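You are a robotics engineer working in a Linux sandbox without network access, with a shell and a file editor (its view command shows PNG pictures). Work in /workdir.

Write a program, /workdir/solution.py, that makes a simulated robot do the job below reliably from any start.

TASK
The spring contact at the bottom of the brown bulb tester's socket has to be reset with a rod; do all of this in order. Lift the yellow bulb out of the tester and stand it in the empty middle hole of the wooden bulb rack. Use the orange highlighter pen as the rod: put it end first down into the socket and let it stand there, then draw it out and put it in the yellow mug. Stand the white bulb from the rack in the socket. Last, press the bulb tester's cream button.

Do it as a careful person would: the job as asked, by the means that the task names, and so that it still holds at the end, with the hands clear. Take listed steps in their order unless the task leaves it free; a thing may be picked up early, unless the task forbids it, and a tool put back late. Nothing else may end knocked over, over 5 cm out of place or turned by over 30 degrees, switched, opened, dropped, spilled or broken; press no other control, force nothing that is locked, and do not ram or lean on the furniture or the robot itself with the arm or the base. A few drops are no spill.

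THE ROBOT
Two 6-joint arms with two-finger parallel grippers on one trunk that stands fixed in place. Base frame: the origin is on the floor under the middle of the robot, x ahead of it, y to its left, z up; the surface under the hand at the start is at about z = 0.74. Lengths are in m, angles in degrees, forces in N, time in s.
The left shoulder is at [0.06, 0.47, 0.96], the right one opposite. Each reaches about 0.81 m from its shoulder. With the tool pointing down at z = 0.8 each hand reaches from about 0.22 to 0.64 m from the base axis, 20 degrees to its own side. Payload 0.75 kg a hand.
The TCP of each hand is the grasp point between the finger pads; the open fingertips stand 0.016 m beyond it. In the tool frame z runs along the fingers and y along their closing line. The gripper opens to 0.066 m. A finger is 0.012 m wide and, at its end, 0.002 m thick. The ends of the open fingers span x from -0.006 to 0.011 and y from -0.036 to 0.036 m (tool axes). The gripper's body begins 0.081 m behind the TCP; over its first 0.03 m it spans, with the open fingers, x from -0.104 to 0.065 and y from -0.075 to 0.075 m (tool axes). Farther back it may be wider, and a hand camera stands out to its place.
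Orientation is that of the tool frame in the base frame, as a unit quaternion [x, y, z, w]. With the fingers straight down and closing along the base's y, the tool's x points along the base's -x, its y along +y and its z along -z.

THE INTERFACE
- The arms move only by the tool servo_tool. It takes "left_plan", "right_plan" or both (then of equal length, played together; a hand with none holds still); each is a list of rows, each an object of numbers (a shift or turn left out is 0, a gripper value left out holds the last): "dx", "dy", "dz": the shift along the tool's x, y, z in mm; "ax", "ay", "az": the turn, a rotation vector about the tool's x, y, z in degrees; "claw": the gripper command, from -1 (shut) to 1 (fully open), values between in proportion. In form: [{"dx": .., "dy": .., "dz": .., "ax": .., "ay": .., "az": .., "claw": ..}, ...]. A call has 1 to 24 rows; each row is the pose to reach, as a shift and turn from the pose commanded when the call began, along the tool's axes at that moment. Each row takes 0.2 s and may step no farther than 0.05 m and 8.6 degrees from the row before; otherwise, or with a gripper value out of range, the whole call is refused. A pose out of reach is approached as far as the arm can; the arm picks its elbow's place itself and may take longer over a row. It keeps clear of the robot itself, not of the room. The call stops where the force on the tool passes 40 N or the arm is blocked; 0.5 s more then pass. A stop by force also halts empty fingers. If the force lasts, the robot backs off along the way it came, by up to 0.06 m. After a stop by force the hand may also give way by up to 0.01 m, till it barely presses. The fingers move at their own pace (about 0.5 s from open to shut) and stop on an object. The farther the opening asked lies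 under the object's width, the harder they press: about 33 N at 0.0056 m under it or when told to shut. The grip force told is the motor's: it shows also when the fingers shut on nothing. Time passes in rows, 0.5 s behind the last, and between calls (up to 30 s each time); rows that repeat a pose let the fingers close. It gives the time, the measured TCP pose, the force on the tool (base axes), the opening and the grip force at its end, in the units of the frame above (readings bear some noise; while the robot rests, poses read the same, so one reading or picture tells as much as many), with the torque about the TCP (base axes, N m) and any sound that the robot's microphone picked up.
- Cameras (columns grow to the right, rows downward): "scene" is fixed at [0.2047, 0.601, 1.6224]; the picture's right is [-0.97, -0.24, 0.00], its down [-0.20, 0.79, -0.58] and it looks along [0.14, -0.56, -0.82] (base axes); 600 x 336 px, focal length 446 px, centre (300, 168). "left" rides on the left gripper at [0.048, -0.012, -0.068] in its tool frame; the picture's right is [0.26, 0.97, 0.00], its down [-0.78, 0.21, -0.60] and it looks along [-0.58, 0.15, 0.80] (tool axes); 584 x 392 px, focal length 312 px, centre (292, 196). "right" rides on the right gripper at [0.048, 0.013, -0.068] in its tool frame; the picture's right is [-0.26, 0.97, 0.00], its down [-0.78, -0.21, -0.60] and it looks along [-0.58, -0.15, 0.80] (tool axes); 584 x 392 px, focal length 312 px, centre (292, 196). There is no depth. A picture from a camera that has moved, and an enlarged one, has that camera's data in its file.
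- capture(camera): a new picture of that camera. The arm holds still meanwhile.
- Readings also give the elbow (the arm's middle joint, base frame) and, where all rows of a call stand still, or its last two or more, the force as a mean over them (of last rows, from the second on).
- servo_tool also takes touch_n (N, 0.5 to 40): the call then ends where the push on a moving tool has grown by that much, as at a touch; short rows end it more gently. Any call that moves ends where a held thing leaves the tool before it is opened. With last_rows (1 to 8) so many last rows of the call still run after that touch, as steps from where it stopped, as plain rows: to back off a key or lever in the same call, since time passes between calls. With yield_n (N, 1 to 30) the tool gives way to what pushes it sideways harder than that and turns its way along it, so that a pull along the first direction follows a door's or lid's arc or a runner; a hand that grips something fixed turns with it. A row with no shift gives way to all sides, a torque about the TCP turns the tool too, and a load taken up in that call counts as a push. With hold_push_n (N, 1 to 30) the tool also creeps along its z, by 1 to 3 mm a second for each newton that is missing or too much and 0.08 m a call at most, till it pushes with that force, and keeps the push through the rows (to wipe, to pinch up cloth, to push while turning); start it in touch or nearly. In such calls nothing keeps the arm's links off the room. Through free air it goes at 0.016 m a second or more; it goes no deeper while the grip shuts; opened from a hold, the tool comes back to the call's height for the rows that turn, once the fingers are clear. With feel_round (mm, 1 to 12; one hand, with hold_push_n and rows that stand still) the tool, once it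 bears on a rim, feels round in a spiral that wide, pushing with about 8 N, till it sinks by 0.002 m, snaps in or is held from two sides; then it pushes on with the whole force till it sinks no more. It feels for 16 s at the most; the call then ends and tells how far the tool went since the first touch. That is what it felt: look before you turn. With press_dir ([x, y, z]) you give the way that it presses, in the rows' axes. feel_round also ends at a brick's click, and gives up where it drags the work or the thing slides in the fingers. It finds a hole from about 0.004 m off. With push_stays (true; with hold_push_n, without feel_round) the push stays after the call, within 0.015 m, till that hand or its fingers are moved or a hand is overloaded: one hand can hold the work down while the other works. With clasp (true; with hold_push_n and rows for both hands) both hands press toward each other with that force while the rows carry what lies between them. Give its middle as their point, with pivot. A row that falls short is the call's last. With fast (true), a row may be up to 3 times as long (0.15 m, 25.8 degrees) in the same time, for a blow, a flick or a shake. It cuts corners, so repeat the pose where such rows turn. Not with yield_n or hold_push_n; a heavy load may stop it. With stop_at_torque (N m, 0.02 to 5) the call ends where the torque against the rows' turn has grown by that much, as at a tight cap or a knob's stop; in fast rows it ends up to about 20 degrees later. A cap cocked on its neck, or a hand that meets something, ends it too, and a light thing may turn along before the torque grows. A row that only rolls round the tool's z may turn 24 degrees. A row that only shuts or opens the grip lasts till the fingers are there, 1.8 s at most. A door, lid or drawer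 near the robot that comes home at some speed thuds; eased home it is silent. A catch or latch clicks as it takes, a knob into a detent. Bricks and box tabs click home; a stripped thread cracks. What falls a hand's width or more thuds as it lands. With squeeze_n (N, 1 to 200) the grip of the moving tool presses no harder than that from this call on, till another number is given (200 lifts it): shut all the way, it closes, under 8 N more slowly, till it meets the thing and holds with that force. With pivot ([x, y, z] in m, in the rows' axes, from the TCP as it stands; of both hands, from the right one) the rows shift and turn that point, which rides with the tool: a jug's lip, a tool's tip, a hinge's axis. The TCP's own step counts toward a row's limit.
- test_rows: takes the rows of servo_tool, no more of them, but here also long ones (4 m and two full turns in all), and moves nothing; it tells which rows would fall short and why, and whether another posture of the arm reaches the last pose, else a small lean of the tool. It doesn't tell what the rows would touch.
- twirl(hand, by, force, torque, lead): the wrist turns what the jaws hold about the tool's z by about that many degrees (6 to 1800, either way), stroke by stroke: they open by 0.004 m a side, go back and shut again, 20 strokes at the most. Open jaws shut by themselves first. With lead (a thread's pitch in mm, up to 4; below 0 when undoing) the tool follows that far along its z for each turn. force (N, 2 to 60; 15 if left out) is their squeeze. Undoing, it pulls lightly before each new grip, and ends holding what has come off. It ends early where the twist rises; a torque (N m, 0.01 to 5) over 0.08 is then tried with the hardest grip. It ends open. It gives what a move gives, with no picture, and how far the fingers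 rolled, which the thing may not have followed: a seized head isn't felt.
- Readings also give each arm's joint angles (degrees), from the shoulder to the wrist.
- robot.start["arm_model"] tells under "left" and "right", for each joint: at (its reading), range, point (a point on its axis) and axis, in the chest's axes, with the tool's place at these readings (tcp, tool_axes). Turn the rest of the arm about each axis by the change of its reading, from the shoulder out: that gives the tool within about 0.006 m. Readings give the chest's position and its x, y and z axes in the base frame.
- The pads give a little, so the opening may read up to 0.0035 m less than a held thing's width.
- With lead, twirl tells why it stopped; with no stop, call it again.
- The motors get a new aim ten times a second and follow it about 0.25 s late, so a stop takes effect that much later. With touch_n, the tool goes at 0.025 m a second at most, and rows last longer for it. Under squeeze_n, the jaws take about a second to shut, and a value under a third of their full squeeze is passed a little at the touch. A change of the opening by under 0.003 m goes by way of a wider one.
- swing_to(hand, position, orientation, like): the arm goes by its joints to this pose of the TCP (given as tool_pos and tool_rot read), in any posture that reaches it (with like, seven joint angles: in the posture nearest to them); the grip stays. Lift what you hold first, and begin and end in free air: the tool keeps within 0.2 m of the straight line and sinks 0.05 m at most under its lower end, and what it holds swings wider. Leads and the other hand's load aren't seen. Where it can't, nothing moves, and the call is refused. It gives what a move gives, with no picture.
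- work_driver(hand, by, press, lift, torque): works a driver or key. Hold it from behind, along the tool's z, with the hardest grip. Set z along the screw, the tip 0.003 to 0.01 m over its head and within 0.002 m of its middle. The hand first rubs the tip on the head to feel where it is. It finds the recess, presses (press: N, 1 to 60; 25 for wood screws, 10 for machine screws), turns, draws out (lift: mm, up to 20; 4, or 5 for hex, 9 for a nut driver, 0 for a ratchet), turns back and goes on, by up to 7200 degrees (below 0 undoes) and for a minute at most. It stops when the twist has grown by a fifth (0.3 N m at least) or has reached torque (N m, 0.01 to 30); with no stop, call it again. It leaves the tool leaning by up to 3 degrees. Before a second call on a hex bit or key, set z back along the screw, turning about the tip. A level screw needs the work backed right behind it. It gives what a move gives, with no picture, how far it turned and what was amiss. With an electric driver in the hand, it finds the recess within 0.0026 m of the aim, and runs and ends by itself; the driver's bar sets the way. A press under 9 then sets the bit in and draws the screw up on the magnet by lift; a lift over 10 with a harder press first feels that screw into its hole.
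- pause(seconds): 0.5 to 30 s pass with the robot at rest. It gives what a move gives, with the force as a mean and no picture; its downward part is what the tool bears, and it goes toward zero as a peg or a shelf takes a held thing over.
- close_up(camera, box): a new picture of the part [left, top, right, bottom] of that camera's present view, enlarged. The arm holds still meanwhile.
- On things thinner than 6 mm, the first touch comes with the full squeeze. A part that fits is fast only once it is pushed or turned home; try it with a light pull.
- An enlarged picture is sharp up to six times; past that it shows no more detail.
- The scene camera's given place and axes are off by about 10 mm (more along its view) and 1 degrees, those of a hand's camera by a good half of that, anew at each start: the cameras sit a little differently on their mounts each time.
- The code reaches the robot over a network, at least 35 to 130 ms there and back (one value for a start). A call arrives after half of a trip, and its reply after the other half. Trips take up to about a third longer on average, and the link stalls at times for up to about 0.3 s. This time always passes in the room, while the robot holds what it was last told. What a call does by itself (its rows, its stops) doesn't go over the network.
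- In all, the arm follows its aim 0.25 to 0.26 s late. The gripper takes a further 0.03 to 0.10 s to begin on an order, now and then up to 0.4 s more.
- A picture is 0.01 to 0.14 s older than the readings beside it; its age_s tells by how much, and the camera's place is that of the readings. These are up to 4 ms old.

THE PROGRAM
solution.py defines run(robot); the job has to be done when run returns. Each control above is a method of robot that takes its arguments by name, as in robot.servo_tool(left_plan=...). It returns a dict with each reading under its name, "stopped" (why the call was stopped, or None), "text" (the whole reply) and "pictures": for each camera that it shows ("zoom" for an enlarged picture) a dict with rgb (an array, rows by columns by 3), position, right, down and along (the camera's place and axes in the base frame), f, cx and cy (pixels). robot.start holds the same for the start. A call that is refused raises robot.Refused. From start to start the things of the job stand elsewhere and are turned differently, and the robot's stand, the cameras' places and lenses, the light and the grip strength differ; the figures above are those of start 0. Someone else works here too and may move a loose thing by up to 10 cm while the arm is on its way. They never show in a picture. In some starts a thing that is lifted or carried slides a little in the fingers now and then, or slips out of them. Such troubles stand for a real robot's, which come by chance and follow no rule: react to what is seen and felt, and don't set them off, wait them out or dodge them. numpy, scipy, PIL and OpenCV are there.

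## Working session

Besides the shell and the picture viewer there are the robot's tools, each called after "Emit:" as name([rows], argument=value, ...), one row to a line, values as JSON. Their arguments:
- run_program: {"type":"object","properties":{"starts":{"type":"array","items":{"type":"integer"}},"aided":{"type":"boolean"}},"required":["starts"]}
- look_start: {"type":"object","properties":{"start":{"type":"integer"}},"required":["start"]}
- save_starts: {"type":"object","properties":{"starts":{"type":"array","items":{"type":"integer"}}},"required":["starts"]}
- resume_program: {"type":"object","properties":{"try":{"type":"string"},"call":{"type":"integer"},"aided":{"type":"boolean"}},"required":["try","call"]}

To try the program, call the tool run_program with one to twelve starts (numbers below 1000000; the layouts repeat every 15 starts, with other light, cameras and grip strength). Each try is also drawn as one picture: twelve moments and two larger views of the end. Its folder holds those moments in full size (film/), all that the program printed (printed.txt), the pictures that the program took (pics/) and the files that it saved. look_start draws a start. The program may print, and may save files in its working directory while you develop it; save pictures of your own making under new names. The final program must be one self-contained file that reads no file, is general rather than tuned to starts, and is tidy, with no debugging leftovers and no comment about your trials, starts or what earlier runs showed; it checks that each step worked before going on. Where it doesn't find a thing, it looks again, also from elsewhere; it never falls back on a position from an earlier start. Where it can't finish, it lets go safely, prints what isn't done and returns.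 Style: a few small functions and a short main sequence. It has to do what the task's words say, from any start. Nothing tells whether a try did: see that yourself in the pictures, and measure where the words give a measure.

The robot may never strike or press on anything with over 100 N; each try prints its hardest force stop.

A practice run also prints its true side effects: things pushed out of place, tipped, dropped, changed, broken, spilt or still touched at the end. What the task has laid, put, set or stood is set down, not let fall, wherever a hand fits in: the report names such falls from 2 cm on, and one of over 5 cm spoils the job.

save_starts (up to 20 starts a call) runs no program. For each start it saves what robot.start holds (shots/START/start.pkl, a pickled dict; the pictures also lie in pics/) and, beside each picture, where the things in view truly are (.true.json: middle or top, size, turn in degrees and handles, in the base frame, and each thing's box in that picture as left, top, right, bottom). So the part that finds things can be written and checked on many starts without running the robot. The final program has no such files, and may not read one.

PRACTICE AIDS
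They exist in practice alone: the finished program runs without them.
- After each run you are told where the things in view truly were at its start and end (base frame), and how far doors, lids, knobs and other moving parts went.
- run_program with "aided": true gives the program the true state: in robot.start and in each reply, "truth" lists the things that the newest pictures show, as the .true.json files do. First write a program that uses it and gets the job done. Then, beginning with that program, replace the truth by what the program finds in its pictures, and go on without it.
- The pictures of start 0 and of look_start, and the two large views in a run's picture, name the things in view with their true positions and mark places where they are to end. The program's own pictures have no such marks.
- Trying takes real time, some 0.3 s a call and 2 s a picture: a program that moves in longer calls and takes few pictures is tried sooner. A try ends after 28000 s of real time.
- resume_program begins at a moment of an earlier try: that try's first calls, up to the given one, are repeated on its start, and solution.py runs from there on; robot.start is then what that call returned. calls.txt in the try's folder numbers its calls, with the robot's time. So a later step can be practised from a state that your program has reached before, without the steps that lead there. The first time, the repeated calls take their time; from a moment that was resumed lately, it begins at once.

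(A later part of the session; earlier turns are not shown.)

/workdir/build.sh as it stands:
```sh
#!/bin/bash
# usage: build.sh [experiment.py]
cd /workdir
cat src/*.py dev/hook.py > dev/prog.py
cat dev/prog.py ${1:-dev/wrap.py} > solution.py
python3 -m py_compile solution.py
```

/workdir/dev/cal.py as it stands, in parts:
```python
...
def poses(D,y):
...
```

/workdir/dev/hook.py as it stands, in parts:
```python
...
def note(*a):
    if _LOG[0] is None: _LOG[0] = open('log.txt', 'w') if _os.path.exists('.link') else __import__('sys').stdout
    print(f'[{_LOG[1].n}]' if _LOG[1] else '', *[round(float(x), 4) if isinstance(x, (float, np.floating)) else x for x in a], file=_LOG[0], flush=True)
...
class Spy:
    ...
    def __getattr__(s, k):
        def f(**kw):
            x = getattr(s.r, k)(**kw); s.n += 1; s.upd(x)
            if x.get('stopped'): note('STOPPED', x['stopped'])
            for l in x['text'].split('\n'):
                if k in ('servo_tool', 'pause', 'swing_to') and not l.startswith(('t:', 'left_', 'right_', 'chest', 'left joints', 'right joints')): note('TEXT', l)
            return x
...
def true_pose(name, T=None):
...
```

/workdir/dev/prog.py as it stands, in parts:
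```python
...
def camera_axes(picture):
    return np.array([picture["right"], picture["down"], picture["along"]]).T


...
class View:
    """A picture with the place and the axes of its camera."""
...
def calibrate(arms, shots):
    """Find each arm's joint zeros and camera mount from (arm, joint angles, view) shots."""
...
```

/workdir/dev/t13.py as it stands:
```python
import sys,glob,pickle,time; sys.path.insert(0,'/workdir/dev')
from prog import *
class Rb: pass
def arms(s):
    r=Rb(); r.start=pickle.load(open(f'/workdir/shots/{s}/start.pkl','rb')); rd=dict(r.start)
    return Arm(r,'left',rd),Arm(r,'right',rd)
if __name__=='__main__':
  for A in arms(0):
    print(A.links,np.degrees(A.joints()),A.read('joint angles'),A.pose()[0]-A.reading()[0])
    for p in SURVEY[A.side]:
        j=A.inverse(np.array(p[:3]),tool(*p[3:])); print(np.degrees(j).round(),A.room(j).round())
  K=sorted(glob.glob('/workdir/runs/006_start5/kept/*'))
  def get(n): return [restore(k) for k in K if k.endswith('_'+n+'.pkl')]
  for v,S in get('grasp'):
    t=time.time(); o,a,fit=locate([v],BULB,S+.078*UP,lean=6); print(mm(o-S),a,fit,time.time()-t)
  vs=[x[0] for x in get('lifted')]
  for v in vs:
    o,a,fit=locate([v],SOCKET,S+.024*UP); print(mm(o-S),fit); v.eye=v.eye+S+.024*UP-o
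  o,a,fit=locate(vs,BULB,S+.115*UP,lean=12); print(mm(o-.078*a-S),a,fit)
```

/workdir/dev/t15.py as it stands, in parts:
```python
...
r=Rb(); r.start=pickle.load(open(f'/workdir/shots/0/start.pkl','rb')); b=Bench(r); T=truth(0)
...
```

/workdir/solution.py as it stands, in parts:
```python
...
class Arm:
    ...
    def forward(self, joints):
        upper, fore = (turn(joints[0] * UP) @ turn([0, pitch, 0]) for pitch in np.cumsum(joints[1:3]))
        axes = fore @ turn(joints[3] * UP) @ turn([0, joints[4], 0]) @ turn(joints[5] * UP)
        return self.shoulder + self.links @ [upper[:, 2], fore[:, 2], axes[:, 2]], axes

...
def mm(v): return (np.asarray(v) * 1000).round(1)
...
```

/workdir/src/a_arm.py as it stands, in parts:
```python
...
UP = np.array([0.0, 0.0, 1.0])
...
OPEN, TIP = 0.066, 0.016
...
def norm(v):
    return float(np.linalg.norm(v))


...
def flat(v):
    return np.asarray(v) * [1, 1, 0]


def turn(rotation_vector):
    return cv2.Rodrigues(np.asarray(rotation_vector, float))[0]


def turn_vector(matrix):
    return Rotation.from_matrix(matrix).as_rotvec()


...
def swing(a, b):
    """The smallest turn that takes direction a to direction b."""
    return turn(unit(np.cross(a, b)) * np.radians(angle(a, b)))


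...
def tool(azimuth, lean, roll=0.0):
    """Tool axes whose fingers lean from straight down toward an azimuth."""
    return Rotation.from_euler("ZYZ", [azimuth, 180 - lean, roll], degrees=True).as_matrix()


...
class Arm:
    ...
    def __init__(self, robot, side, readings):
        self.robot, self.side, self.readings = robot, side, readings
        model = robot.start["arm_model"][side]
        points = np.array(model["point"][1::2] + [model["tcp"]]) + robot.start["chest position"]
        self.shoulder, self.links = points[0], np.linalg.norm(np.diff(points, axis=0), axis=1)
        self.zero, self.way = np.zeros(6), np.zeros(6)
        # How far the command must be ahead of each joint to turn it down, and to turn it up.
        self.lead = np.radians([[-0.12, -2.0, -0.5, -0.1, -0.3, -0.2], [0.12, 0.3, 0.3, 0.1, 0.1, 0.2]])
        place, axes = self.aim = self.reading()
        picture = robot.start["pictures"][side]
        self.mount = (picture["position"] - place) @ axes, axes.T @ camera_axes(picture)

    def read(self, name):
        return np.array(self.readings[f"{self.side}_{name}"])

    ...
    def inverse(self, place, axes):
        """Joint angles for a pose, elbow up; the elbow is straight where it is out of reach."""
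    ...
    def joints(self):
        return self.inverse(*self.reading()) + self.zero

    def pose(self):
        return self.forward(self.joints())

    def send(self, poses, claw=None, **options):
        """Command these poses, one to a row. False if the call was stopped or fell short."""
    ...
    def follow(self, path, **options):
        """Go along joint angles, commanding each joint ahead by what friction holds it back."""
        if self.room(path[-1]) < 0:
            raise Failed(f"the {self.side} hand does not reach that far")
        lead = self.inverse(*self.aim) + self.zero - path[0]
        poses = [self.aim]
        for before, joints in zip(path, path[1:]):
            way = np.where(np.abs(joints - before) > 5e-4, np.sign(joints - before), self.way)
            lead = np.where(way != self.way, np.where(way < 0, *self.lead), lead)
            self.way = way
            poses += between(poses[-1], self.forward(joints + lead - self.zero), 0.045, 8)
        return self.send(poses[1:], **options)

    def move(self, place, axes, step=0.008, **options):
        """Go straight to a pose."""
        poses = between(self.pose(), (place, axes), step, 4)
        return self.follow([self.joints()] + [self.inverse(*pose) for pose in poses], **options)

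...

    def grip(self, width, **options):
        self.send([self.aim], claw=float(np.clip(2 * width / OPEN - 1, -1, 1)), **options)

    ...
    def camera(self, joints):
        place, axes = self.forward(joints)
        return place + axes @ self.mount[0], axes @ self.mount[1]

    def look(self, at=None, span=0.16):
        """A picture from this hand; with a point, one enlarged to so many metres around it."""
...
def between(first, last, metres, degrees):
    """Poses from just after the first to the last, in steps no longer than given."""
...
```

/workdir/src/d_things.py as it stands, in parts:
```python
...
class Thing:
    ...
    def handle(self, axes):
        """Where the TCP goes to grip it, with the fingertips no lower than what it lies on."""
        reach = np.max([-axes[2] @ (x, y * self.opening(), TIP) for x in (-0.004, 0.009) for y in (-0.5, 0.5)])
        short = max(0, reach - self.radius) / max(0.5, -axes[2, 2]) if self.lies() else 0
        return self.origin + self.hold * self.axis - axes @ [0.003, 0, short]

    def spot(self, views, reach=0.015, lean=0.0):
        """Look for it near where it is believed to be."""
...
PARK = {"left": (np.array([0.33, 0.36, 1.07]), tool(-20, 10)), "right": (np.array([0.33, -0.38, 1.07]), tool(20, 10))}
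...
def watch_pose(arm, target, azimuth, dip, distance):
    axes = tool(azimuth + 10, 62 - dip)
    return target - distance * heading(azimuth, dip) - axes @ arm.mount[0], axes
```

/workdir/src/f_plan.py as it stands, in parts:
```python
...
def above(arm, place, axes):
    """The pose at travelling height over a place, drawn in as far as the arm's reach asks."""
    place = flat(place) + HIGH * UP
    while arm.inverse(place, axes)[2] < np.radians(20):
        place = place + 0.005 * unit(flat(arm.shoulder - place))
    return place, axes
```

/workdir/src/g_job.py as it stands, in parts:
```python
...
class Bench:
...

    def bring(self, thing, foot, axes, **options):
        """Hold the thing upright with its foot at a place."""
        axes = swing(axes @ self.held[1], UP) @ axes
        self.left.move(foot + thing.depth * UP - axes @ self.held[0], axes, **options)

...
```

```bash
cd /workdir; f(){ grep -v "spot rack\|spot socket\|spot mug" runs/008_start$1/log.txt | sed 's/ held .*//; s/  */ /g' | cut -c1-150; }; f 0 | sed -n '2,14p;/spot white/,$p' | head -36; for s in 1 2 3; do echo == $s; f $s | tail -n +2; done
```

```text
[49] grip 3.6788 (40, 60) 0.5567 [-27. 65. 37. -3. 38. 65.] [-54. 67. 42. 27. 36. 19.]
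[55] spot yellow bulb 1 [-3.1 -0.3 1.7] 0.5 0.48
[58] spot yellow bulb 1 [-0. 0.1 -0. ] 0.4 0.46
[59] take miss [-1.1 0.8 1.3] [-26.2 14.3 0. ]
[60] take miss [ 0.4 -1.1 -0. ] [-26.3 13.8 -0.3]
[61] width 0.061
[61] width 0.061 (array([ 0.0042, -0. , -0.0008]), array([-0.3183, 0.5507, -0.7716]))
[72] spot yellow bulb 2 [1.7 3.3 4.2] 0.3 0.37
[72] watch [ 5.5 -0.8 18.7] 0.5836 true ([6.0, -2.0, 19.0], 0)
[79] spot yellow bulb 2 [-1. -0.6 0. ] 0.8 0.41
[79] watch [0. 1.8 2.2] 0.9547 true ([0.0, 1.0, 2.0], 1)
[87] spot yellow bulb 2 [ 0.2 -0.7 0.2] 1.1 0.42
[87] watch [ 1.4 0.1 -16.6] 1.1323 true ([0.0, 0.0, -16.0], 0)
[197] spot white bulb 1 [-5.9 2.2 3.7] 1.2 0.33
[200] spot white bulb 1 [-0.2 -0.7 -0.9] 1.1 0.27
[201] take miss [0. 0.3 0.3] [-15.5 12.5 4.8]
[202] take miss [ 2. 0.2 -0.4] [-15.9 10.5 3.8]
[203] width 0.0574
[203] width 0.0574 (array([ 0.0031, -0. , -0.0006]), array([-0.7189, 0.0218, -0.6948]))
[221] width 0.0659
[225] placed ([36.0, 114.0, -108.0], 77)
[230] spot button 1 [-9.8 2. 6.4] 0.0 0.63
[231] width 0.0
[234] spot button 1 [-0.5 0.5 -1.1] 0.0 0.66
[239] 0.012 [-0.7 0.4 10.1] [-17.4 11.7 1.9] -0.0
[242] 0.004 [ 0.1 -1.8 5.4] [-15.6 10.5 4.8] -0.0
[245] -0.007 [ 1.4 -2.9 -4.1] [ 3.5 -3.3 6. ] 0.0014
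== 1
[49] grip 3.6282 (40, 60) 0.5567 [-27. 65. 37. -3. 38. 65.] [-54. 67. 43. 27. 36. 19.]
[55] spot yellow bulb 1 [ 7.3 2.9 -0.3] 1.7 0.26
[58] spot yellow bulb 1 [-1.4 1.4 0.7] 1.1 0.35
[59] take miss [0.7 1.6 1.3] [-25.8 14. -0.2]
[60] take miss [ 0.5 -0. -0.5] [-25.5 12.7 -0.1]
[61] width 0.0611
[61] width 0.0611 (array([ 0.0037, 0. , -0.0007]), array([-0.313 , 0.5618, -0.7658]))
[72] spot yellow bulb 2 [-5.4 -4.6 -1.9] 0.8 0.39
[72] watch [-6.6 -2.7 23.6] 0.9814 true ([-6.0, -3.0, 24.0], 1)
[79] spot yellow bulb 2 [-1.1 -0.4 -0.6] 0.5 0.43
[79] watch [0.5 0.5 8.8] 0.9023 true ([1.0, 1.0, 8.0], 0)
[87] spot yellow bulb 2 [-1. -1.1 1.2] 0.7 0.43
[87] watch [ 0.3 0.4 -16.1] 0.4575 true ([0.0, 1.0, -15.0], 0)
[88] width 0.0659
[92] placed ([0.0, 0.0, -16.0], 0)
[98] spot highlighter 1 [7.2 3.3 1.1] 1.3 0.71
[98] grip 6.0684 (90, 0) 0.3521 [-63. 57. 69. -22. 41. 147.] [ -17. 68. 58. -128. 49. 140.]
[99] width 0.045
[104] spot highlighter 1 [ 1.9 0.1 -0.8] 0.6 0.29
[107] spot highlighter 1 [-0.4 -0.2 -0.5] 0.3 0.32
[108] take miss [ 0.3 -0.6 0.9] [-8.2 16.9 7.2]
[109] take miss [ 0.7 -0.7 0.7] [-4.1 12.4 8.7]
[110] width 0.0158
[110] width 0.0158 (array([0.0463, 0. , 0.0101]), array([-0.9999, -0.0105, 0.0101]))
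[112] width 0.0
[112] STOPPED stopped in row 9 (left hand): the
[112] TEXT stopped in row 9 (left hand): the
== 2
[49] grip 3.6631 (40, 60) 0.5567 [-27. 65. 37. -3. 38. 65.] [-54. 67. 42. 27. 36. 19.]
[55] spot yellow bulb 1 [-4.1 1.9 -0.7] 0.4 0.53
[58] spot yellow bulb 1 [-0.4 0.5 0.3] 0.0 0.54
[59] take miss [-1.6 0.7 -0.9] [-26.9 13.8 -0.1]
[60] take miss [ 0.4 -0.6 -0.1] [-28.1 15.5 -1.2]
[61] width 0.0608
[61] width 0.0608 (array([ 0.0045, 0. , -0.001 ]), array([-0.3172, 0.548 , -0.774 ]))
[65] STOPPED stopped in row 4 (left hand): the force on the tool passed its limit at 40 N (the readings are from after the stop); the commanded pose i
[65] TEXT stops so far: 1, the hardest at 40 N
[65] TEXT stopped in row 4 (left hand): the force on the tool passed its limit at 40 N (the readings are from after the stop); the commanded pose is n
[66] TEXT stops so far: 1, the hardest at 40 N
[67] TEXT stops so far: 1, the hardest at 40 N
[68] TEXT stops so far: 1, the hardest at 40 N
[70] TEXT stops so far: 1, the hardest at 40 N
[71] TEXT stops so far: 1, the hardest at 40 N
[72] spot yellow bulb 2 [-1.3 3.5 4.1] 0.7 0.34
[72] watch [12.9 -1.9 32.2] 0.5557 true ([12.0, -2.0, 32.0], 1)
[73] TEXT stops so far: 1, the hardest at 40 N
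[74] TEXT stops so far: 1, the hardest at 40 N
[75] TEXT stops so far: 1, the hardest at 40 N
[77] TEXT stops so far: 1, the hardest at 40 N
[78] TEXT stops so far: 1, the hardest at 40 N
[79] spot yellow bulb 2 [-0.8 -0.7 -0.7] 0.6 0.4
[79] watch [ 1. -3. 13.3] 1.2553 true ([0.0, -3.0, 13.0], 1)
[80] TEXT stops so far: 1, the hardest at 40 N
[81] TEXT stops so far: 1, the hardest at 40 N
[82] TEXT stops so far: 1, the hardest at 40 N
[83] TEXT stops so far: 1, the hardest at 40 N
[85] TEXT stops so far: 1, the hardest at 40 N
[86] TEXT stops so far: 1, the hardest at 40 N
[87] spot yellow bulb 2 [2.2 0.8 1.7] 1.9 0.41
[87] watch [ 5.7 -3.9 -1.9] 2.159 true ([6.0, -3.0, -0.0], 1)
[88] width 0.0659
[88] TEXT stops so far: 1, the hardest at 40 N
[89] TEXT stops so far: 1, the hardest at 40 N
[90] TEXT stops so far: 1, the hardest at 40 N
[91] TEXT stops so far: 1, the hardest at 40 N
[92] placed ([8.0, 13.0, -8.0], 18)
[93] TEXT stops so far: 1, the hardest at 40 N
[94] TEXT stops so far: 1, the hardest at 40 N
[95] TEXT stops so far: 1, the hardest at 40 N
[97] TEXT stops so far: 1, the hardest at 40 N
[98] spot highlighter 1 [-3.5 -0.5 3.4] 1.1 0.74
[98] grip 4.5531 (90, 0) 0.1101 [-57. 47. 86. -8. 44. 153.] [ -17. 68. 58. -128. 49. 140.]
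[99] width 0.0449
[99] TEXT stops so far: 1, the hardest at 40 N
[100] TEXT stops so far: 1, the hardest at 40 N
[101] TEXT stops so far: 1, the hardest at 40 N
[102] TEXT stops so far: 1, the hardest at 40 N
[103] TEXT stops so far: 1, the hardest at 40 N
[104] spot highlighter 1 [ 1.2 0. -1.1] 0.3 0.36
[105] MOVED highlighter [0.332, 0.061, 0.748] [0.353, 0.138, 0.748] 155.0 145.0
[105] TEXT stops so far: 1, the hardest at 40 N
[106] TEXT stops so far: 1, the hardest at 40 N
[107] spot highlighter 1 [-2.4 17. 12. ] 5.9 0.05
== 3
[49] grip 3.6648 (40, 60) 0.5567 [-27. 65. 37. -3. 38. 65.] [-54. 67. 43. 27. 36. 19.]
[55] spot yellow bulb 1 [-1.1 2.3 1.9] 0.2 0.34
[58] spot yellow bulb 1 [-0.3 0.5 -0. ] 0.4 0.45
[59] take miss [-0.2 0.3 1.1] [-27. 14.7 0.5]
[60] take miss [ 0.4 -0.4 0.5] [-15.3 9.2 2.2]
[61] width 0.0608
[61] width 0.0608 (array([ 0.0024, 0. , -0.0013]), array([-0.3171, 0.5488, -0.7734]))
[72] spot yellow bulb 2 [-1. 1.7 2. ] 1.3 0.41
[72] watch [-0.4 0.8 17.4] 1.8571 true ([1.0, 0.0, 18.0], 1)
[79] spot yellow bulb 2 [-0.7 -1. -0.2] 1.7 0.4
[79] watch [0.6 1.2 8.7] 1.6484 true ([0.0, 0.0, 9.0], 1)
[87] spot yellow bulb 2 [0.9 1. 0.8] 2.2 0.38
[87] watch [ -0.5 -0.4 -16.3] 1.9266 true ([0.0, 0.0, -16.0], 0)
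[88] width 0.0659
[92] placed ([0.0, 0.0, -16.0], 0)
[98] spot highlighter 1 [1.6 0.1 1.2] 0.5 0.71
[98] grip 4.3928 (90, 0) 0.1937 [-67. 68. 45. -6. 57. 115.] [ -17. 68. 58. -128. 49. 140.]
[99] width 0.0446
[104] spot highlighter 1 [-0.6 -0.1 -1.2] 0.9 0.32
[107] spot highlighter 1 [-0.2 0.5 0.6] 0.4 0.34
[108] take miss [-0.5 -0.4 -0.4] [-8.2 23.2 6.3]
[109] take miss [ 0.2 -1.2 -0.1] [-11.5 23.5 4.6]
[110] width 0.0158
[110] width 0.0158 (array([ 0.0429, -0. , 0.0103]), array([-1. , 0. , -0.0067]))
[112] width 0.0
[112] STOPPED stopped in row 4 (left hand): the
[112] TEXT stopped in row 4 (left hand): the
```

```bash
cd /workdir && for s in 0 1 2 3; do stat -c '%y %n' runs/008_start$s/solution.py runs/008_start$s/log.txt | cut -c12-19,36-; done; grep -h "STOPPED" runs/008_start[123]/log.txt; sed -n '/^\[203/,/^\[221/p' runs/008_start0/log.txt | cut -c1-150; ls runs/008_start0/pics | tail -32 | grep png | tr '\n' ' '; cat > dev/motion.py <<'EOF'
from t13 import *
def load(run):
    out=[]
    with open(f'/workdir/runs/{run}/motion.pkl','rb') as f:
        while True:
            try: out.append(pickle.load(f))
            except EOFError: return out
if __name__=='__main__':
    L=arms(0)[0]; D=np.degrees
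    for n,(c0,r0,t0),cs,r1,t1,F,claw in load(sys.argv[1]):
        if int(sys.argv[2])<=n<=int(sys.argv[3]):
            print(n,len(cs),'lead0',D(c0-r0).round(2),'dcmd',D(cs[-1]-c0).round(2),'dread',D(r1-r0).round(2),'lead1',D(cs[-1]-r1).round(2),mm(L.forward(r0)[0]),mm(L.forward(r1)[0]))
EOF
python3 dev/motion.py 008_start0 201 205 | sed 's/  */ /g'; python3 dev/motion.py 008_start2 65 88 | sed 's/  */ /g'
```

```text
01:34:56 runs/008_start0/solution.py
01:51:31 runs/008_start0/log.txt
01:34:57 runs/008_start1/solution.py
01:41:25 runs/008_start1/log.txt
01:34:57 runs/008_start2/solution.py
01:41:14 runs/008_start2/log.txt
01:34:57 runs/008_start3/solution.py
01:41:15 runs/008_start3/log.txt
[112] STOPPED stopped in row 9 (left hand): the held thing left the tool; the commanded pose is now the measured one
[65] STOPPED stopped in row 4 (left hand): the force on the tool passed its limit at 40 N (the readings are from after the stop); the commanded pose is now the measured one
[112] STOPPED stopped in row 4 (left hand): the held thing left the tool; the commanded pose is now the measured one
[203]   width 0.0574
[203] width 0.0574 (array([ 0.0031, -0.    , -0.0006]), array([-0.7189,  0.0218, -0.6948]))
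[211]   spot socket 1 [-9.9 22.5 -6.9] 0.0 0.15
[215]   spot socket 1 [ -4.9 -17.8 -17. ] 0.0 0.11
[220]   spot socket 1 [-25.5 -13.9   2.1] 0.0 0.14
[221]   width 0.0659
209_zoom.png 215_zoom.png 218_zoom.png 223_zoom.png 230_left.png 233_left.png 245_zoom.png 250_zoom.png 255_zoom.png 260_zoom.png 266_left.png 270_left.png 276_zoom.png 279_zoom.png 282_zoom.png 286_zoom.png 201 6 lead0 [-0.19 0.21 -0.04 -0.35 -0.58 0.27] dcmd [-2.28 6.65 -5.97 0.65 -1.52 -1.12] dread [-2.34 6.4 -5.47 -0.25 -2.14 -0.61] lead1 [-0.13 0.45 -0.54 0.54 0.04 -0.24] [492.1 51.5 863.6] [494.6 24.6 831.9]
202 1 lead0 [-0.13 0.45 -0.54 0.54 0.04 -0.24] dcmd [ 0.31 0.24 -0.5 0.44 0.68 -0.51] dread [-0. 0.34 -0.74 1.29 0.17 -1.34] lead1 [ 0.18 0.36 -0.3 -0.31 0.55 0.59] [494.6 24.6 831.9] [496.6 24.5 831.2]
203 1 lead0 [ 0.18 0.36 -0.3 -0.31 0.55 0.59] dcmd [0. 0. 0. 0. 0. 0.] dread [ 0.08 0.11 -0.15 -0.38 0.38 0.74] lead1 [ 0.1 0.24 -0.15 0.07 0.16 -0.15] [496.6 24.5 831.2] [496.3 24.2 831.2]
204 9 lead0 [ 0.1 0.24 -0.15 0.07 0.16 -0.15] dcmd [-0. -7.09 -1.44 6.39 4.13 -7.96] dread [-0.03 -4.43 -0.8 6.47 3.75 -7.99] lead1 [ 0.13 -2.42 -0.79 -0. 0.55 -0.12] [496.3 24.2 831.2] [494.7 26.3 872.7]
205 7 lead0 [ 0.13 -2.42 -0.79 -0. 0.55 -0.12] dcmd [ -0. -7.7 -11.38 12.02 14.81 -17.01] dread [ 0.22 -7.61 -10.85 11.47 14.78 -16.15] lead1 [-0.1 -2.51 -1.33 0.55 0.57 -0.99] [494.7 26.3 872.7] [495. 28. 994.9]
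65 8 lead0 [-0.06 0.52 -1.03 0.3 0.41 -0.29] dcmd [-27.13 -3. 2.39 19.72 2.04 -30.89] dread [-7.78 -0.04 0.79 5.82 1.41 -9.15] lead1 [-19.41 -2.44 0.57 14.2 1.04 -22.03] [ 670.7 147.6 1000.7] [627. 85.3 992.7]
66 19 lead0 [0. 0. 0. 0. 0. 0.] dcmd [-19.52 4.17 16.31 19.19 -18.65 -30.72] dread [-18.99 3.62 16.25 19.52 -18.31 -30.49] lead1 [-0.53 0.55 0.06 -0.33 -0.35 -0.23] [627. 85.3 992.7] [505.7 -56.8 879.4]
73 7 lead0 [-0.46 0.36 0.42 -0.48 -0.19 -0.16] dcmd [-0.86 -2.66 5. 2.44 -3.64 -3.6 ] dread [-0.93 -0.39 4.97 2.96 -3.97 -4.05] lead1 [-0.39 -1.92 0.45 -1. 0.14 0.29] [506.1 -58.5 880.1] [494.5 -59. 859. ]
80 3 lead0 [-0.37 -1.58 0.06 -1.04 0.47 0.34] dcmd [ 0.88 2.77 -0.79 -0.45 -0.27 0.77] dread [ 0.54 0.54 -0.68 0.01 0.21 0.26] lead1 [-0.03 0.65 -0.06 -1.5 -0.01 0.85] [494. -59.2 860.8] [499.9 -56. 858.9]
81 7 lead0 [-0.03 0.65 -0.06 -1.5 -0.01 0.85] dcmd [-0.15 2.01 1.36 -0.14 -2.4 -1.98] dread [ 0.19 1.03 0.37 -0.65 -2.29 -0.96] lead1 [-0.38 1.63 0.93 -1. -0.12 -0.17] [499.9 -56. 858.9] [499.8 -59. 847.4]
88 1 lead0 [-0.34 1.63 0.74 -1.4 0.32 0.26] dcmd [0. 0. 0. 0. 0. 0.] dread [ 0.04 -0.02 -0.04 -0.42 0.03 0.24] lead1 [-0.38 1.65 0.78 -0.98 0.29 0.01] [499.9 -59.6 847.2] [499.7 -59.7 847.3]
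```

View /workdir/runs/008_start0/film.png

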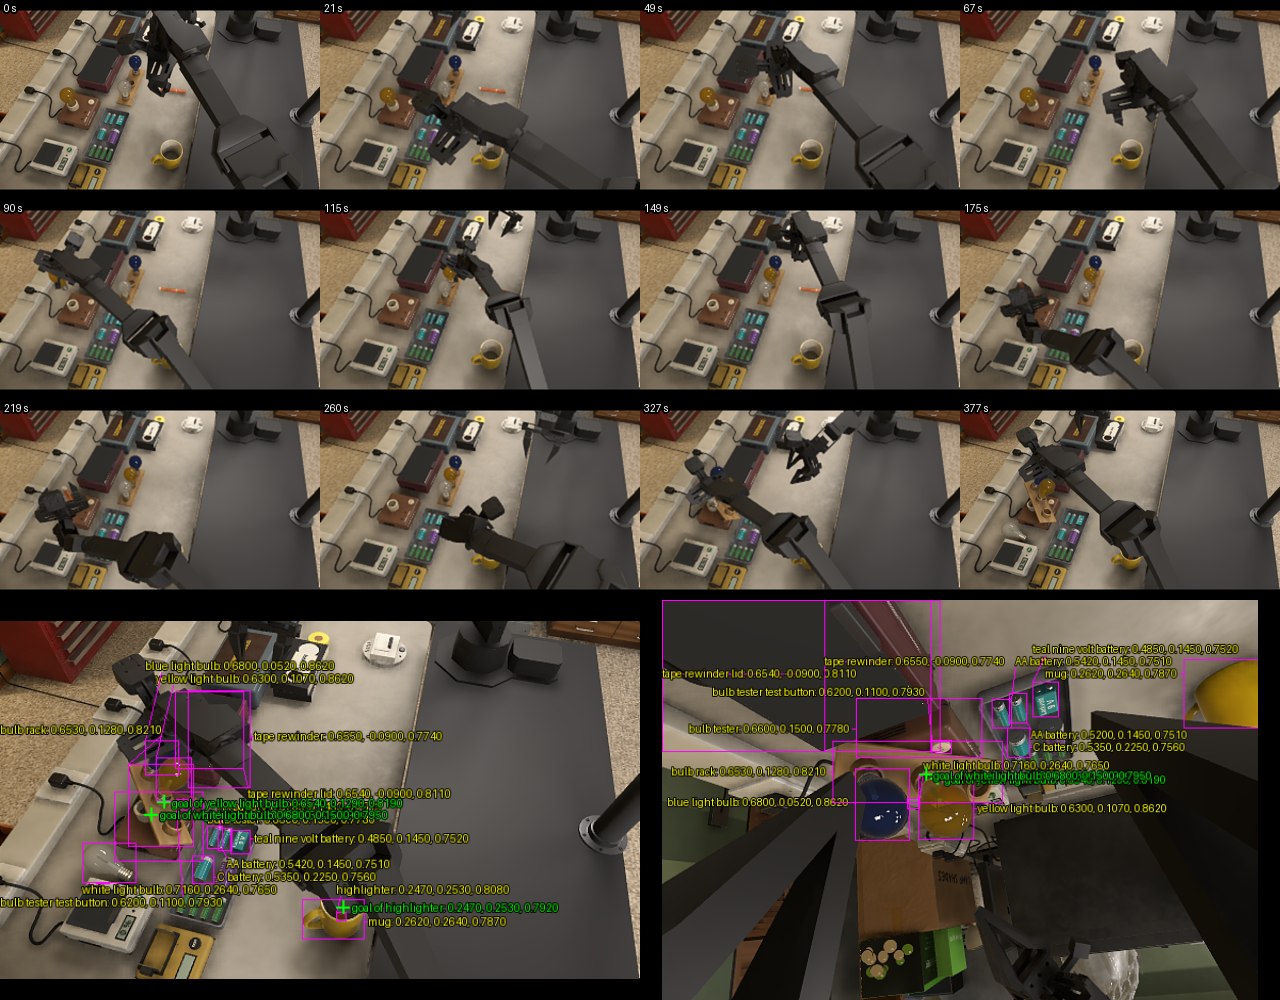

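```bash
cd /workdir && cat > dev/t18.py <<'EOF'
from motion import *
D=np.degrees
for run in ('007_start5','008_start0','008_start1','008_start3'):
    M=[m for m in load(run) if m[0]>49]
    print(run)
    for j in range(6):
        o=[]
        for w in (-1,1):
            v=[D(cs[-1]-r1)[j] for n,(c0,r0,t0),cs,r1,t1,F,claw in M if len(cs)>2 and w*D(r1-r0)[j]>.5 and w*(cs[-1]-cs[-2])[j]>5e-4]
            o.append(np.percentile(v,[10,50,90]).round(2))
        # creep between calls
        a=np.array([(D(m[2][-1]-m[3])[j],D(k[1][0]-k[1][1])[j]) for m,k in zip(M,M[1:]) if k[0]-m[0]>4])
        print('  ',j,*o,'after watch: lead =',np.polyfit(a[:,0],a[:,1],1).round(2),'sd',a[:,1].std().round(2))
M=load('007_start5'); L=arms(0)[0]
for n,(c0,r0,t0),cs,r1,t1,F,claw in M:
    if n>49 and len(cs)>2 and (abs(D(r1-r0)[1])>.5): print(n,int(np.sign((cs[-1]-cs[-2])[1])),int(np.sign((cs[-1]-cs[-2])[2])),round(norm(flat(L.forward(r1)[0]-L.shoulder)),2),D(cs[-1]-r1)[1:3].round(2),end=' | ')
EOF
python3 dev/t18.py | sed 's/  */ /g'
```

```text
007_start5
 0 [-0.27 -0.16 -0.05] [0.02 0.13 0.31] after watch: lead = [ 0.68 -0. ] sd 0.12
 1 [-3.11 -2.29 -1.64] [0.05 0.32 0.66] after watch: lead = [ 0.86 -0.1 ] sd 0.79
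 2 [-0.76 -0.33 0.2 ] [0.32 0.75 1.16] after watch: lead = [0.6 0.16] sd 0.42
 3 [-0.79 -0.54 -0.15] [-0.15 0.13 0.4 ] after watch: lead = [ 0.63 -0.07] sd 0.32
 4 [-1.01 -0.63 -0.19] [-0.51 -0.02 0.31] after watch: lead = [ 0.71 -0.06] sd 0.34
 5 [-0.47 -0.06 0.03] [0.01 0.59 1.05] after watch: lead = [0.82 0.06] sd 0.45
008_start0
 0 [-0.33 -0.21 -0.13] [-0.01 0.1 0.29] after watch: lead = [0.73 0. ] sd 0.13
 1 [-2.6 -2.17 -1.06] [-0.02 0.32 0.66] after watch: lead = [ 0.83 -0.12] sd 1.01
 2 [-1.04 -0.54 -0.06] [0.2 0.54 1.27] after watch: lead = [0.65 0.09] sd 0.52
 3 [-0.44 0.03 0.16] [-0.17 0.3 0.57] after watch: lead = [0.6 0.03] sd 0.21
 4 [-0.86 -0.53 -0.03] [-0.39 0.25 0.58] after watch: lead = [ 0.69 -0.06] sd 0.43
 5 [-0.77 -0.3 0.06] [-0.16 0.29 0.74] after watch: lead = [ 0.75 -0.02] sd 0.4
008_start1
 0 [-0.32 -0.27 -0.08] [-0.01 0.09 0.25] after watch: lead = [0.73 0. ] sd 0.15
 1 [-2.43 -2.14 -1.97] [0.2 0.54 0.89] after watch: lead = [ 0.91 -0.08] sd 0.95
 2 [-0.86 -0.51 0. ] [-0.18 0.79 0.95] after watch: lead = [ 0.92 -0.17] sd 0.49
 3 [-0.71 -0.43 0.34] [-0.33 0.27 0.51] after watch: lead = [ 0.62 -0.04] sd 0.21
 4 [-0.81 -0.4 -0.14] [-0.39 0.04 2.21] after watch: lead = [0.71 0. ] sd 0.43
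 5 [-0.95 -0.27 -0.06] [0.12 0.32 0.56] after watch: lead = [ 0.65 -0.05] sd 0.17
008_start3
 0 [-0.21 -0.11 0.02] [0.05 0.05 0.05] after watch: lead = [0.63 0.03] sd 0.09
 1 [-2.89 -2.55 -2. ] [-0.1 0.17 0.27] after watch: lead = [ 0.91 -0.1 ] sd 0.92
 2 [-0.44 -0.13 0.72] [0.82 1.15 1.47] after watch: lead = [ 0.9 -0.02] sd 0.37
 3 [-0.71 -0.59 0. ] [-0.29 0. 0.32] after watch: lead = [0.89 0.04] sd 0.4
 4 [-1.41 -0.87 -0.31] [-0.81 -0.25 5.77] after watch: lead = [ 0.72 -0.14] sd 0.58
 5 [-0.68 -0.24 -0.12] [0.01 0.31 0.39] after watch: lead = [1.11 0.03] sd 0.4
52 1 -1 0.62 [ 0.66 -0.65] | 53 1 1 0.62 [0.34 0.66] | 56 1 -1 0.65 [ 0.63 -0.98] | 59 1 -1 0.68 [-0.15 0.48] | 62 -1 -1 0.68 [-3.1 0.24] | 63 -1 -1 0.67 [-3.51 1.23] | 65 -1 1 0.64 [-3.22 1.83] | 66 1 1 0.63 [0.17 0.72] | 73 1 -1 0.65 [ 0.15 -0.27] | 80 1 -1 0.64 [ 0.25 -0.42] | 89 -1 1 0.62 [-2.38 0.32] | 90 1 -1 0.62 [ 0.14 -0.32] | 94 -1 1 0.41 [-1.64 0.53] | 101 1 -1 0.51 [ 0.21 -0.09] | 102 1 1 0.51 [0.45 0.5 ] | 108 1 1 0.5 [1.22 1.16] | 111 -1 -1 0.51 [-2.18 -0.5 ] | 112 1 -1 0.51 [-0.01 0.22] | 114 -1 1 0.67 [-2.41 0.5 ] | 122 1 -1 0.67 [ 0.11 -0.36] | 130 1 1 0.67 [0.24 1.19] | 138 -1 1 0.63 [-2.27 0.75] | 139 -1 -1 0.62 [-2.1 -0.75] | 154 1 -1 0.66 [ 0.47 -0.76] | 157 1 -1 0.69 [0.08 0.03] | 160 -1 -1 0.69 [-2.59 -0.62] | 163 -1 1 0.36 [-1.56 0.58] | 164 1 1 0.36 [0.77 0.24] | 171 1 -1 0.36 [ 0.66 -0.71] | 179 1 1 0.37 [0.57 0.5 ] | 187 -1 -1 0.37 [-1.79 -0.17] | 188 -1 -1 0.37 [-1.63 -0.87] | 193 1 -1 0.54 [ 0.4 -0.57] | 194 1 1 0.55 [0.32 0.83] | 197 1 -1 0.58 [ 0.18 -0.09] | 200 1 -1 0.59 [ 0.33 -0.33] | 203 -1 -1 0.59 [-2.52 -0.03] | 204 -1 -1 0.59 [-2.25 -0.39] | 206 1 -1 0.67 [-0. -0.15] | 207 1 1 0.67 [0.07 0.97] | 214 1 -1 0.68 [ 0.08 -0.06] | 222 1 1 0.68 [0.01 0.99] | 230 -1 1 0.64 [-2.48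 0.88] | 231 -1 -1 0.64 [-2.47 -0.24] | 235 -1 1 0.58 [-2. 0.36] | 236 1 1 0.57 [0.56 0.29] | 240 1 -1 0.61 [ 0.52 -0.6 ] | 245 1 -1 0.62 [ 0.37 -0.33] | 266 -1 -1 0.62 [-2.32 -0.65] | 267 -1 -1 0.62 [-2.09 -0.94] | 
```

```bash
cd /workdir && cat > dev/recal.py <<'EOF'
# offline calibration from a run's survey pictures -> dev/calib/<start>.pkl
from t13 import *
import json,os
from PIL import Image
def picture(f):
    d=json.load(open(f[:-4]+'.json')); d={k:(np.array(v) if isinstance(v,list) else v) for k,v in d.items()}; d['rgb']=np.array(Image.open(f).convert('RGB')); return d
def shots_of(run,s):
    L,R=arms(s); shots=[]
    for f in sorted(glob.glob(f'/workdir/runs/{run}/pics/*.png'))[3:19]:
        p=picture(f); a=L if 'left' in f else R
        A=turn(turn_vector(camera_axes(p)@a.mount[1].T))
        shots.append((a,a.inverse(p['position']-A@a.mount[0],A),View(p,None,None)))
    return L,R,shots
if __name__=='__main__':
  os.makedirs('/workdir/dev/calib',exist_ok=True)
  for run in sys.argv[1:]:
    s=int(run.split('start')[1]); L,R,shots=shots_of(run,s)
    for a,j,v in shots: v.eye,v.axes=a.camera(j)
    calibrate((L,R),shots); pickle.dump([(a.zero,a.mount) for a in (L,R)],open(f'/workdir/dev/calib/{s}.pkl','wb'))
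EOF
cat runs/008_start0/pics/000_left.json; python3 - <<'EOF'
s=open('src/a_arm.py').read()
s=s.replace('''        return self.send(poses[1:], **options)

    def move''','''        done = self.send(poses[1:], **options)
        if done:
            surprise = self.inverse(*self.aim) + self.zero - self.joints() - np.where(self.way < 0, *self.lead)
            turned = self.way * (self.joints() - path[0]) > 0.002
            self.lead += turned * np.clip(surprise, -0.008, 0.008) * (0.4 + 0.1 * np.outer([-1, 1], self.way))
        return done

    def move''')
s=s.replace("[[-0.12, -2.0, -0.5, -0.1, -0.3, -0.2], [0.12, 0.3, 0.3, 0.1, 0.1, 0.2]]","[[-0.14, -2.2, -0.4, -0.3, -0.5, -0.3], [0.14, 0.3, 0.6, 0.3, 0.1, 0.3]]")
a=s.index('    def move'); b=s.index('    def grip')
s=s[:a]+'''    def move(self, place, axes, step=0.008, straight=True):
        """Go to a pose. Friction can pass for a force and stop the arm, so it goes on while it gains ground."""
        for _ in range(4):
            first, last, distance = self.joints(), self.inverse(place, axes), norm(place - self.pose()[0])
            if straight:
                path = [first] + [self.inverse(*pose) for pose in between(self.pose(), (place, axes), step, 4)]
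            else:
                path = np.linspace(first, last, int(max(distance, norm(last - first) / 4) / step) + 2)
            if self.follow(path) or norm(place - self.pose()[0]) > distance - 0.002:
                break

    def travel(self, place, axes):
        """Go to a pose by turning all joints evenly."""
        self.move(place, axes, 0.035, straight=False)

'''+s[b:]
open('src/a_arm.py','w').write(s)
s=open('src/f_plan.py').read()
open('src/f_plan.py','w').write(s.replace("np.radians(20)","np.radians(35)"))
s=open('src/g_job.py').read()
a=s.index('    def bring'); b=s.index('    def put')
s=s[:a]+'''    def bring(self, thing, foot, axes, step, tries=1):
        """Hold the thing upright with its foot at a place."""
        axes = swing(axes @ self.held[1], UP) @ axes
        offset = self.held[0] - thing.depth * self.held[1]
        for _ in range(tries):
            self.left.move(foot - axes @ offset, axes, step)
            miss = self.left.pose()[0] + self.left.pose()[1] @ offset - foot
            note('  bring', mm(miss))
            if norm(miss * [1, 1, 0.4]) < 0.0012:
                break

'''+s[b:]
open('src/g_job.py','w').write(s)
s=open('dev/hook.py').read()
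s=s.replace("'right joints'))","'right joints', 'stop'))")
s+='''def load_calibration(b):
    s = _os.getcwd().split('start')[1]
    for a, c in zip((b.left, b.right), _pk.load(open(f'/workdir/dev/calib/{s}.pkl', 'rb'))): a.zero, a.mount = c
    return int(s)
'''
open('dev/hook.py','w').write(s)
EOF
cat > dev/e3.py <<'EOF'
def run(robot):
    robot = Spy(robot); b = Bench(robot); L, R = b.left, b.right; s = load_calibration(b); T = robot.T
    L.travel(*PARK['left']); R.travel(*PARK['right']); R.look()
    b.white.origin, _ = true_pose('white bulb'); b.white.hole = b.cup
    A = tool(-78, 44); w = b.white
    m = w.origin - [0, .04, .05]
    R.travel(*watch_pose(R, m, 15, 20, .36))
    L.travel(*above(L, w.origin - .08 * A[:, 2], A))
    def tell(tag):
        R.look(m, .16); r, u = T['bulb rack'], T['white light bulb']
        note(tag, 'rack', r['centre'], r['yaw'], r['tilt'], 'bulb', u['centre'], u['tilt'], 'tcp', mm(L.pose()[0]))
    offs = [(0, 0), (-.003, 0), (.003, 0), (0, .003), (0, -.003), (0, 0)]
    for off in offs:
        off = np.r_[off, 0]
        L.move(w.handle(A) - .04 * A[:, 2], A, .015); w.spot([L.look()], lean=6)
        L.move(w.handle(A), A); L.grip(0, squeeze_n=20); p, B = L.pose()
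        tell('shut')
        L.move(p + off, B); L.move(p + off + .011 * UP, B, .006); tell(f'lift {off}')
        L.move(p, B, .006); L.grip(OPEN)
EOF
./build.sh dev/e3.py; python3 dev/recal.py 008_start0 008_start1 008_start2 008_start3 007_start5 | sed 's/  */ /g'
```

```text
{"position": [0.2489, 0.1825, 1.19], "right": [-0.254, 0.9672, 0.0091], "down": [0.7793, 0.1991, 0.5942], "along": [0.5729, 0.158, -0.8043], "f": 312.0, "cx": 292.0, "cy": 196.0, "age_s": 0.043} calibration 1078 0.3193 [ 0.1789 -0.349 -0.4411 -0.0543] [ 0.1453 -0.1676 0.286 -0.5298 0.0391 0.4889] [-0.0225 0.0042 -0.015 0.0787 0.8074 -3.8258] [0.4584 2.9568 4.8288] [-2.4561 -3.8477 5.1664]
 calibration 966 0.3379 [ 0.0832 -1.0702 -0.5375 0.5978] [ 0.2239 0.0205 -0.0351 0.5768 -1.3789 -0.8798] [-0.4213 -0.0579 -0.295 1.8392 -2.0329 3.4658] [-6.7313 4.095 5.0926] [-2.4413 -4.7683 2.4548]
 calibration 826 0.3133 [-0.1438 0.0969 0.2227 -0.2253] [ 0.446 0.0037 0.1023 -0.6186 0.8027 0.7103] [ 0.4418 0.0396 0.0372 -0.2311 -1.3487 1.1086] [ 1.4043 -6.7787 -0.3814] [-10.2269 -2.8505 6.3814]
 calibration 1010 0.3336 [ 0.0384 -0.5097 0.7428 -0.0873] [ 0.9654 -0.0908 -0.1591 -1.6965 0.8632 -0.4224] [ 1.3202 0.1081 -0.215 -2.4217 -1.9513 1.4956] [-0.45 2.6037 0.0731] [-2.5348 4.2182 6.5171]
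 calibration 723 0.4126 [-1.1602 0.2763 0.7271 -0.4003] [ 0.139 -0.0994 0.018 -1.2773 -2.9879 3.607 ] [-0.7292 -0.2813 -0.1756 2.8093 -2.2362 2.7575] [ 6.4364 -0.4893 -14.6835] [-5.8389 -2.2982 7.5663]
```

Emit:
run_program(starts=[0,2], aided=true)

```text
start 0: the program ran to its end; ended at 89 s after 84 calls; force stops 0; side effects: none; picture: runs/009_start0/film.png
truly, at the start (base frame, m): yellow light bulb middle [0.68, 0.15, 0.849], turned -90.0 degrees; bulb rack middle cup top [0.5, -0.05, 0.75], turned -90.0 degrees; highlighter middle [0.31, -0.07, 0.748], turned -174.0 degrees; bulb tester socket top [0.68, 0.15, 0.795], turned -90.0 degrees; mug middle [0.262, 0.264, 0.787], turned 36.0 degrees; white light bulb middle [0.5, 0.025, 0.804], turned -90.0 degrees; bulb tester test button middle [0.62, 0.11, 0.793], slid to -0.0 (shut 0.0, open 0.003); blue light bulb middle [0.5, -0.125, 0.804], turned -90.0 degrees; bulb rack middle [0.5, -0.05, 0.753], turned -90.0 degrees; D battery middle [0.485, 0.225, 0.759], turned -90.0 degrees; teal nine volt battery middle [0.485, 0.145, 0.752], turned -90.0 degrees; rechargeable AA battery middle [0.475, 0.295, 0.751], turned -90.0 degrees; rechargeable AA battery middle [0.498, 0.295, 0.751], turned -90.0 degrees; battery tray middle [0.51, 0.215, 0.75], turned -90.0 degrees; AA battery middle [0.52, 0.145, 0.751], turned -90.0 degrees; battery tester test button middle [0.487, 0.372, 0.771], slid to -0.0 (shut 0.0, open 0.003)
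truly, at the end (base frame, m): yellow light bulb middle [0.68, 0.15, 0.849], turned -90.0 degrees; bulb rack middle cup top [0.504, -0.055, 0.75], turned -92.0 degrees; highlighter middle [0.31, -0.07, 0.748], turned -174.0 degrees; bulb tester socket top [0.68, 0.15, 0.795], turned -90.0 degrees; mug middle [0.262, 0.264, 0.787], turned 36.0 degrees; white light bulb middle [0.506, 0.02, 0.804], turned -89.0 degrees; bulb tester test button middle [0.62, 0.11, 0.793], slid to -0.0 (shut 0.0, open 0.003); bulb rack middle [0.504, -0.055, 0.753], turned -92.0 degrees; blue light bulb middle [0.502, -0.131, 0.804], turned -92.0 degrees; teal nine volt battery middle [0.485, 0.145, 0.752], turned -90.0 degrees; AA battery middle [0.52, 0.145, 0.751], turned -90.0 degrees; AA battery middle [0.542, 0.145, 0.751], turned -90.0 degrees; tape rewinder lid middle [0.654, -0.09, 0.811], turned to -0.0 degrees (shut 0.0, open 100.0); tape rewinder middle [0.655, -0.09, 0.774], turned -90.0 degrees; bulb tester middle [0.66, 0.15, 0.778], turned -90.0 degrees; battery tray middle [0.51, 0.215, 0.75], turned -90.0 degrees
truly, parts that move: bulb tester test button slides from 0 (shut) to 3 (open) mm: -0 at the start, -0 to -0 on the way, -0 at the end; battery tester test button slides from 0 (shut) to 3 (open) mm: -0 at the start, -0 to -0 on the way, -0 at the end; battery tester plus contact slides from 0 (shut) to 1 (open) mm: -0 at the start, -0 to -0 on the way, -0 at the end; battery tester sliding contact slides from 0 (shut) to 20 (open) mm: 0 at the start, 0 to 0 on the way, 0 at the end; tape rewinder lid turns from 0 (shut) to 100 (open) degrees: -0 at the start, -0 to -0 on the way, -0 at the end

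start 2: the program ran to its end; ended at 90 s after 84 calls; force stops 0; side effects: none; picture: runs/009_start2/film.png
truly, at the start (base frame, m): yellow light bulb middle [0.68, 0.15, 0.849], turned -90.0 degrees; bulb rack middle cup top [0.5, -0.05, 0.75], turned -90.0 degrees; highlighter middle [0.332, 0.061, 0.748], turned 155.0 degrees; bulb tester socket top [0.68, 0.15, 0.795], turned -90.0 degrees; mug middle [0.298, 0.221, 0.787], turned -56.0 degrees; white light bulb middle [0.5, 0.025, 0.804], turned -90.0 degrees; bulb tester test button middle [0.62, 0.11, 0.793], slid to -0.0 (shut 0.0, open 0.003); blue light bulb middle [0.5, -0.125, 0.804], turned -90.0 degrees; D battery middle [0.485, 0.225, 0.759], turned -90.0 degrees; rechargeable AA battery middle [0.475, 0.295, 0.751], turned -90.0 degrees; battery tester test button middle [0.487, 0.372, 0.771], slid to -0.0 (shut 0.0, open 0.003); teal nine volt battery middle [0.485, 0.145, 0.752], turned -90.0 degrees; rechargeable AA battery middle [0.498, 0.295, 0.751], turned -90.0 degrees; battery tray middle [0.51, 0.215, 0.75], turned -90.0 degrees; C battery middle [0.535, 0.225, 0.756], turned -90.0 degrees; rechargeable AA battery middle [0.521, 0.295, 0.751], turned -90.0 degrees
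truly, at the end (base frame, m): yellow light bulb middle [0.68, 0.15, 0.849], turned -90.0 degrees; bulb rack middle cup top [0.505, -0.056, 0.75], turned -92.0 degrees; highlighter middle [0.332, 0.061, 0.748], turned 155.0 degrees; bulb tester socket top [0.68, 0.15, 0.795], turned -90.0 degrees; mug middle [0.298, 0.221, 0.787], turned -56.0 degrees; white light bulb middle [0.507, 0.019, 0.804], turned -88.0 degrees; bulb tester test button middle [0.62, 0.11, 0.793], slid to -0.0 (shut 0.0, open 0.003); bulb rack middle [0.505, -0.056, 0.753], turned -92.0 degrees; blue light bulb middle [0.502, -0.131, 0.804], turned -92.0 degrees; AA battery middle [0.52, 0.145, 0.751], turned -90.0 degrees; teal nine volt battery middle [0.485, 0.145, 0.752], turned -90.0 degrees; AA battery middle [0.542, 0.145, 0.751], turned -90.0 degrees; tape rewinder lid middle [0.654, -0.09, 0.811], turned to -0.0 degrees (shut 0.0, open 100.0); tape rewinder middle [0.655, -0.09, 0.774], turned -90.0 degrees; bulb tester middle [0.66, 0.15, 0.778], turned -90.0 degrees; battery tray middle [0.51, 0.215, 0.75], turned -90.0 degrees
truly, parts that move: bulb tester test button slides from 0 (shut) to 3 (open) mm: -0 at the start, -0 to -0 on the way, -0 at the end; battery tester test button slides from 0 (shut) to 3 (open) mm: -0 at the start, -0 to -0 on the way, -0 at the end; battery tester plus contact slides from 0 (shut) to 1 (open) mm: -0 at the start, -0 to -0 on the way, -0 at the end; battery tester sliding contact slides from 0 (shut) to 20 (open) mm: 0 at the start, 0 to 0 on the way, 0 at the end; smoke alarm battery door turns from 0 (shut) to 100 (open) degrees: -0 at the start, -0 to -0 on the way, -0 at the end; tape rewinder lid turns from 0 (shut) to 100 (open) degrees: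 -0 at the start, -0 to -0 on the way, -0 at the end
```

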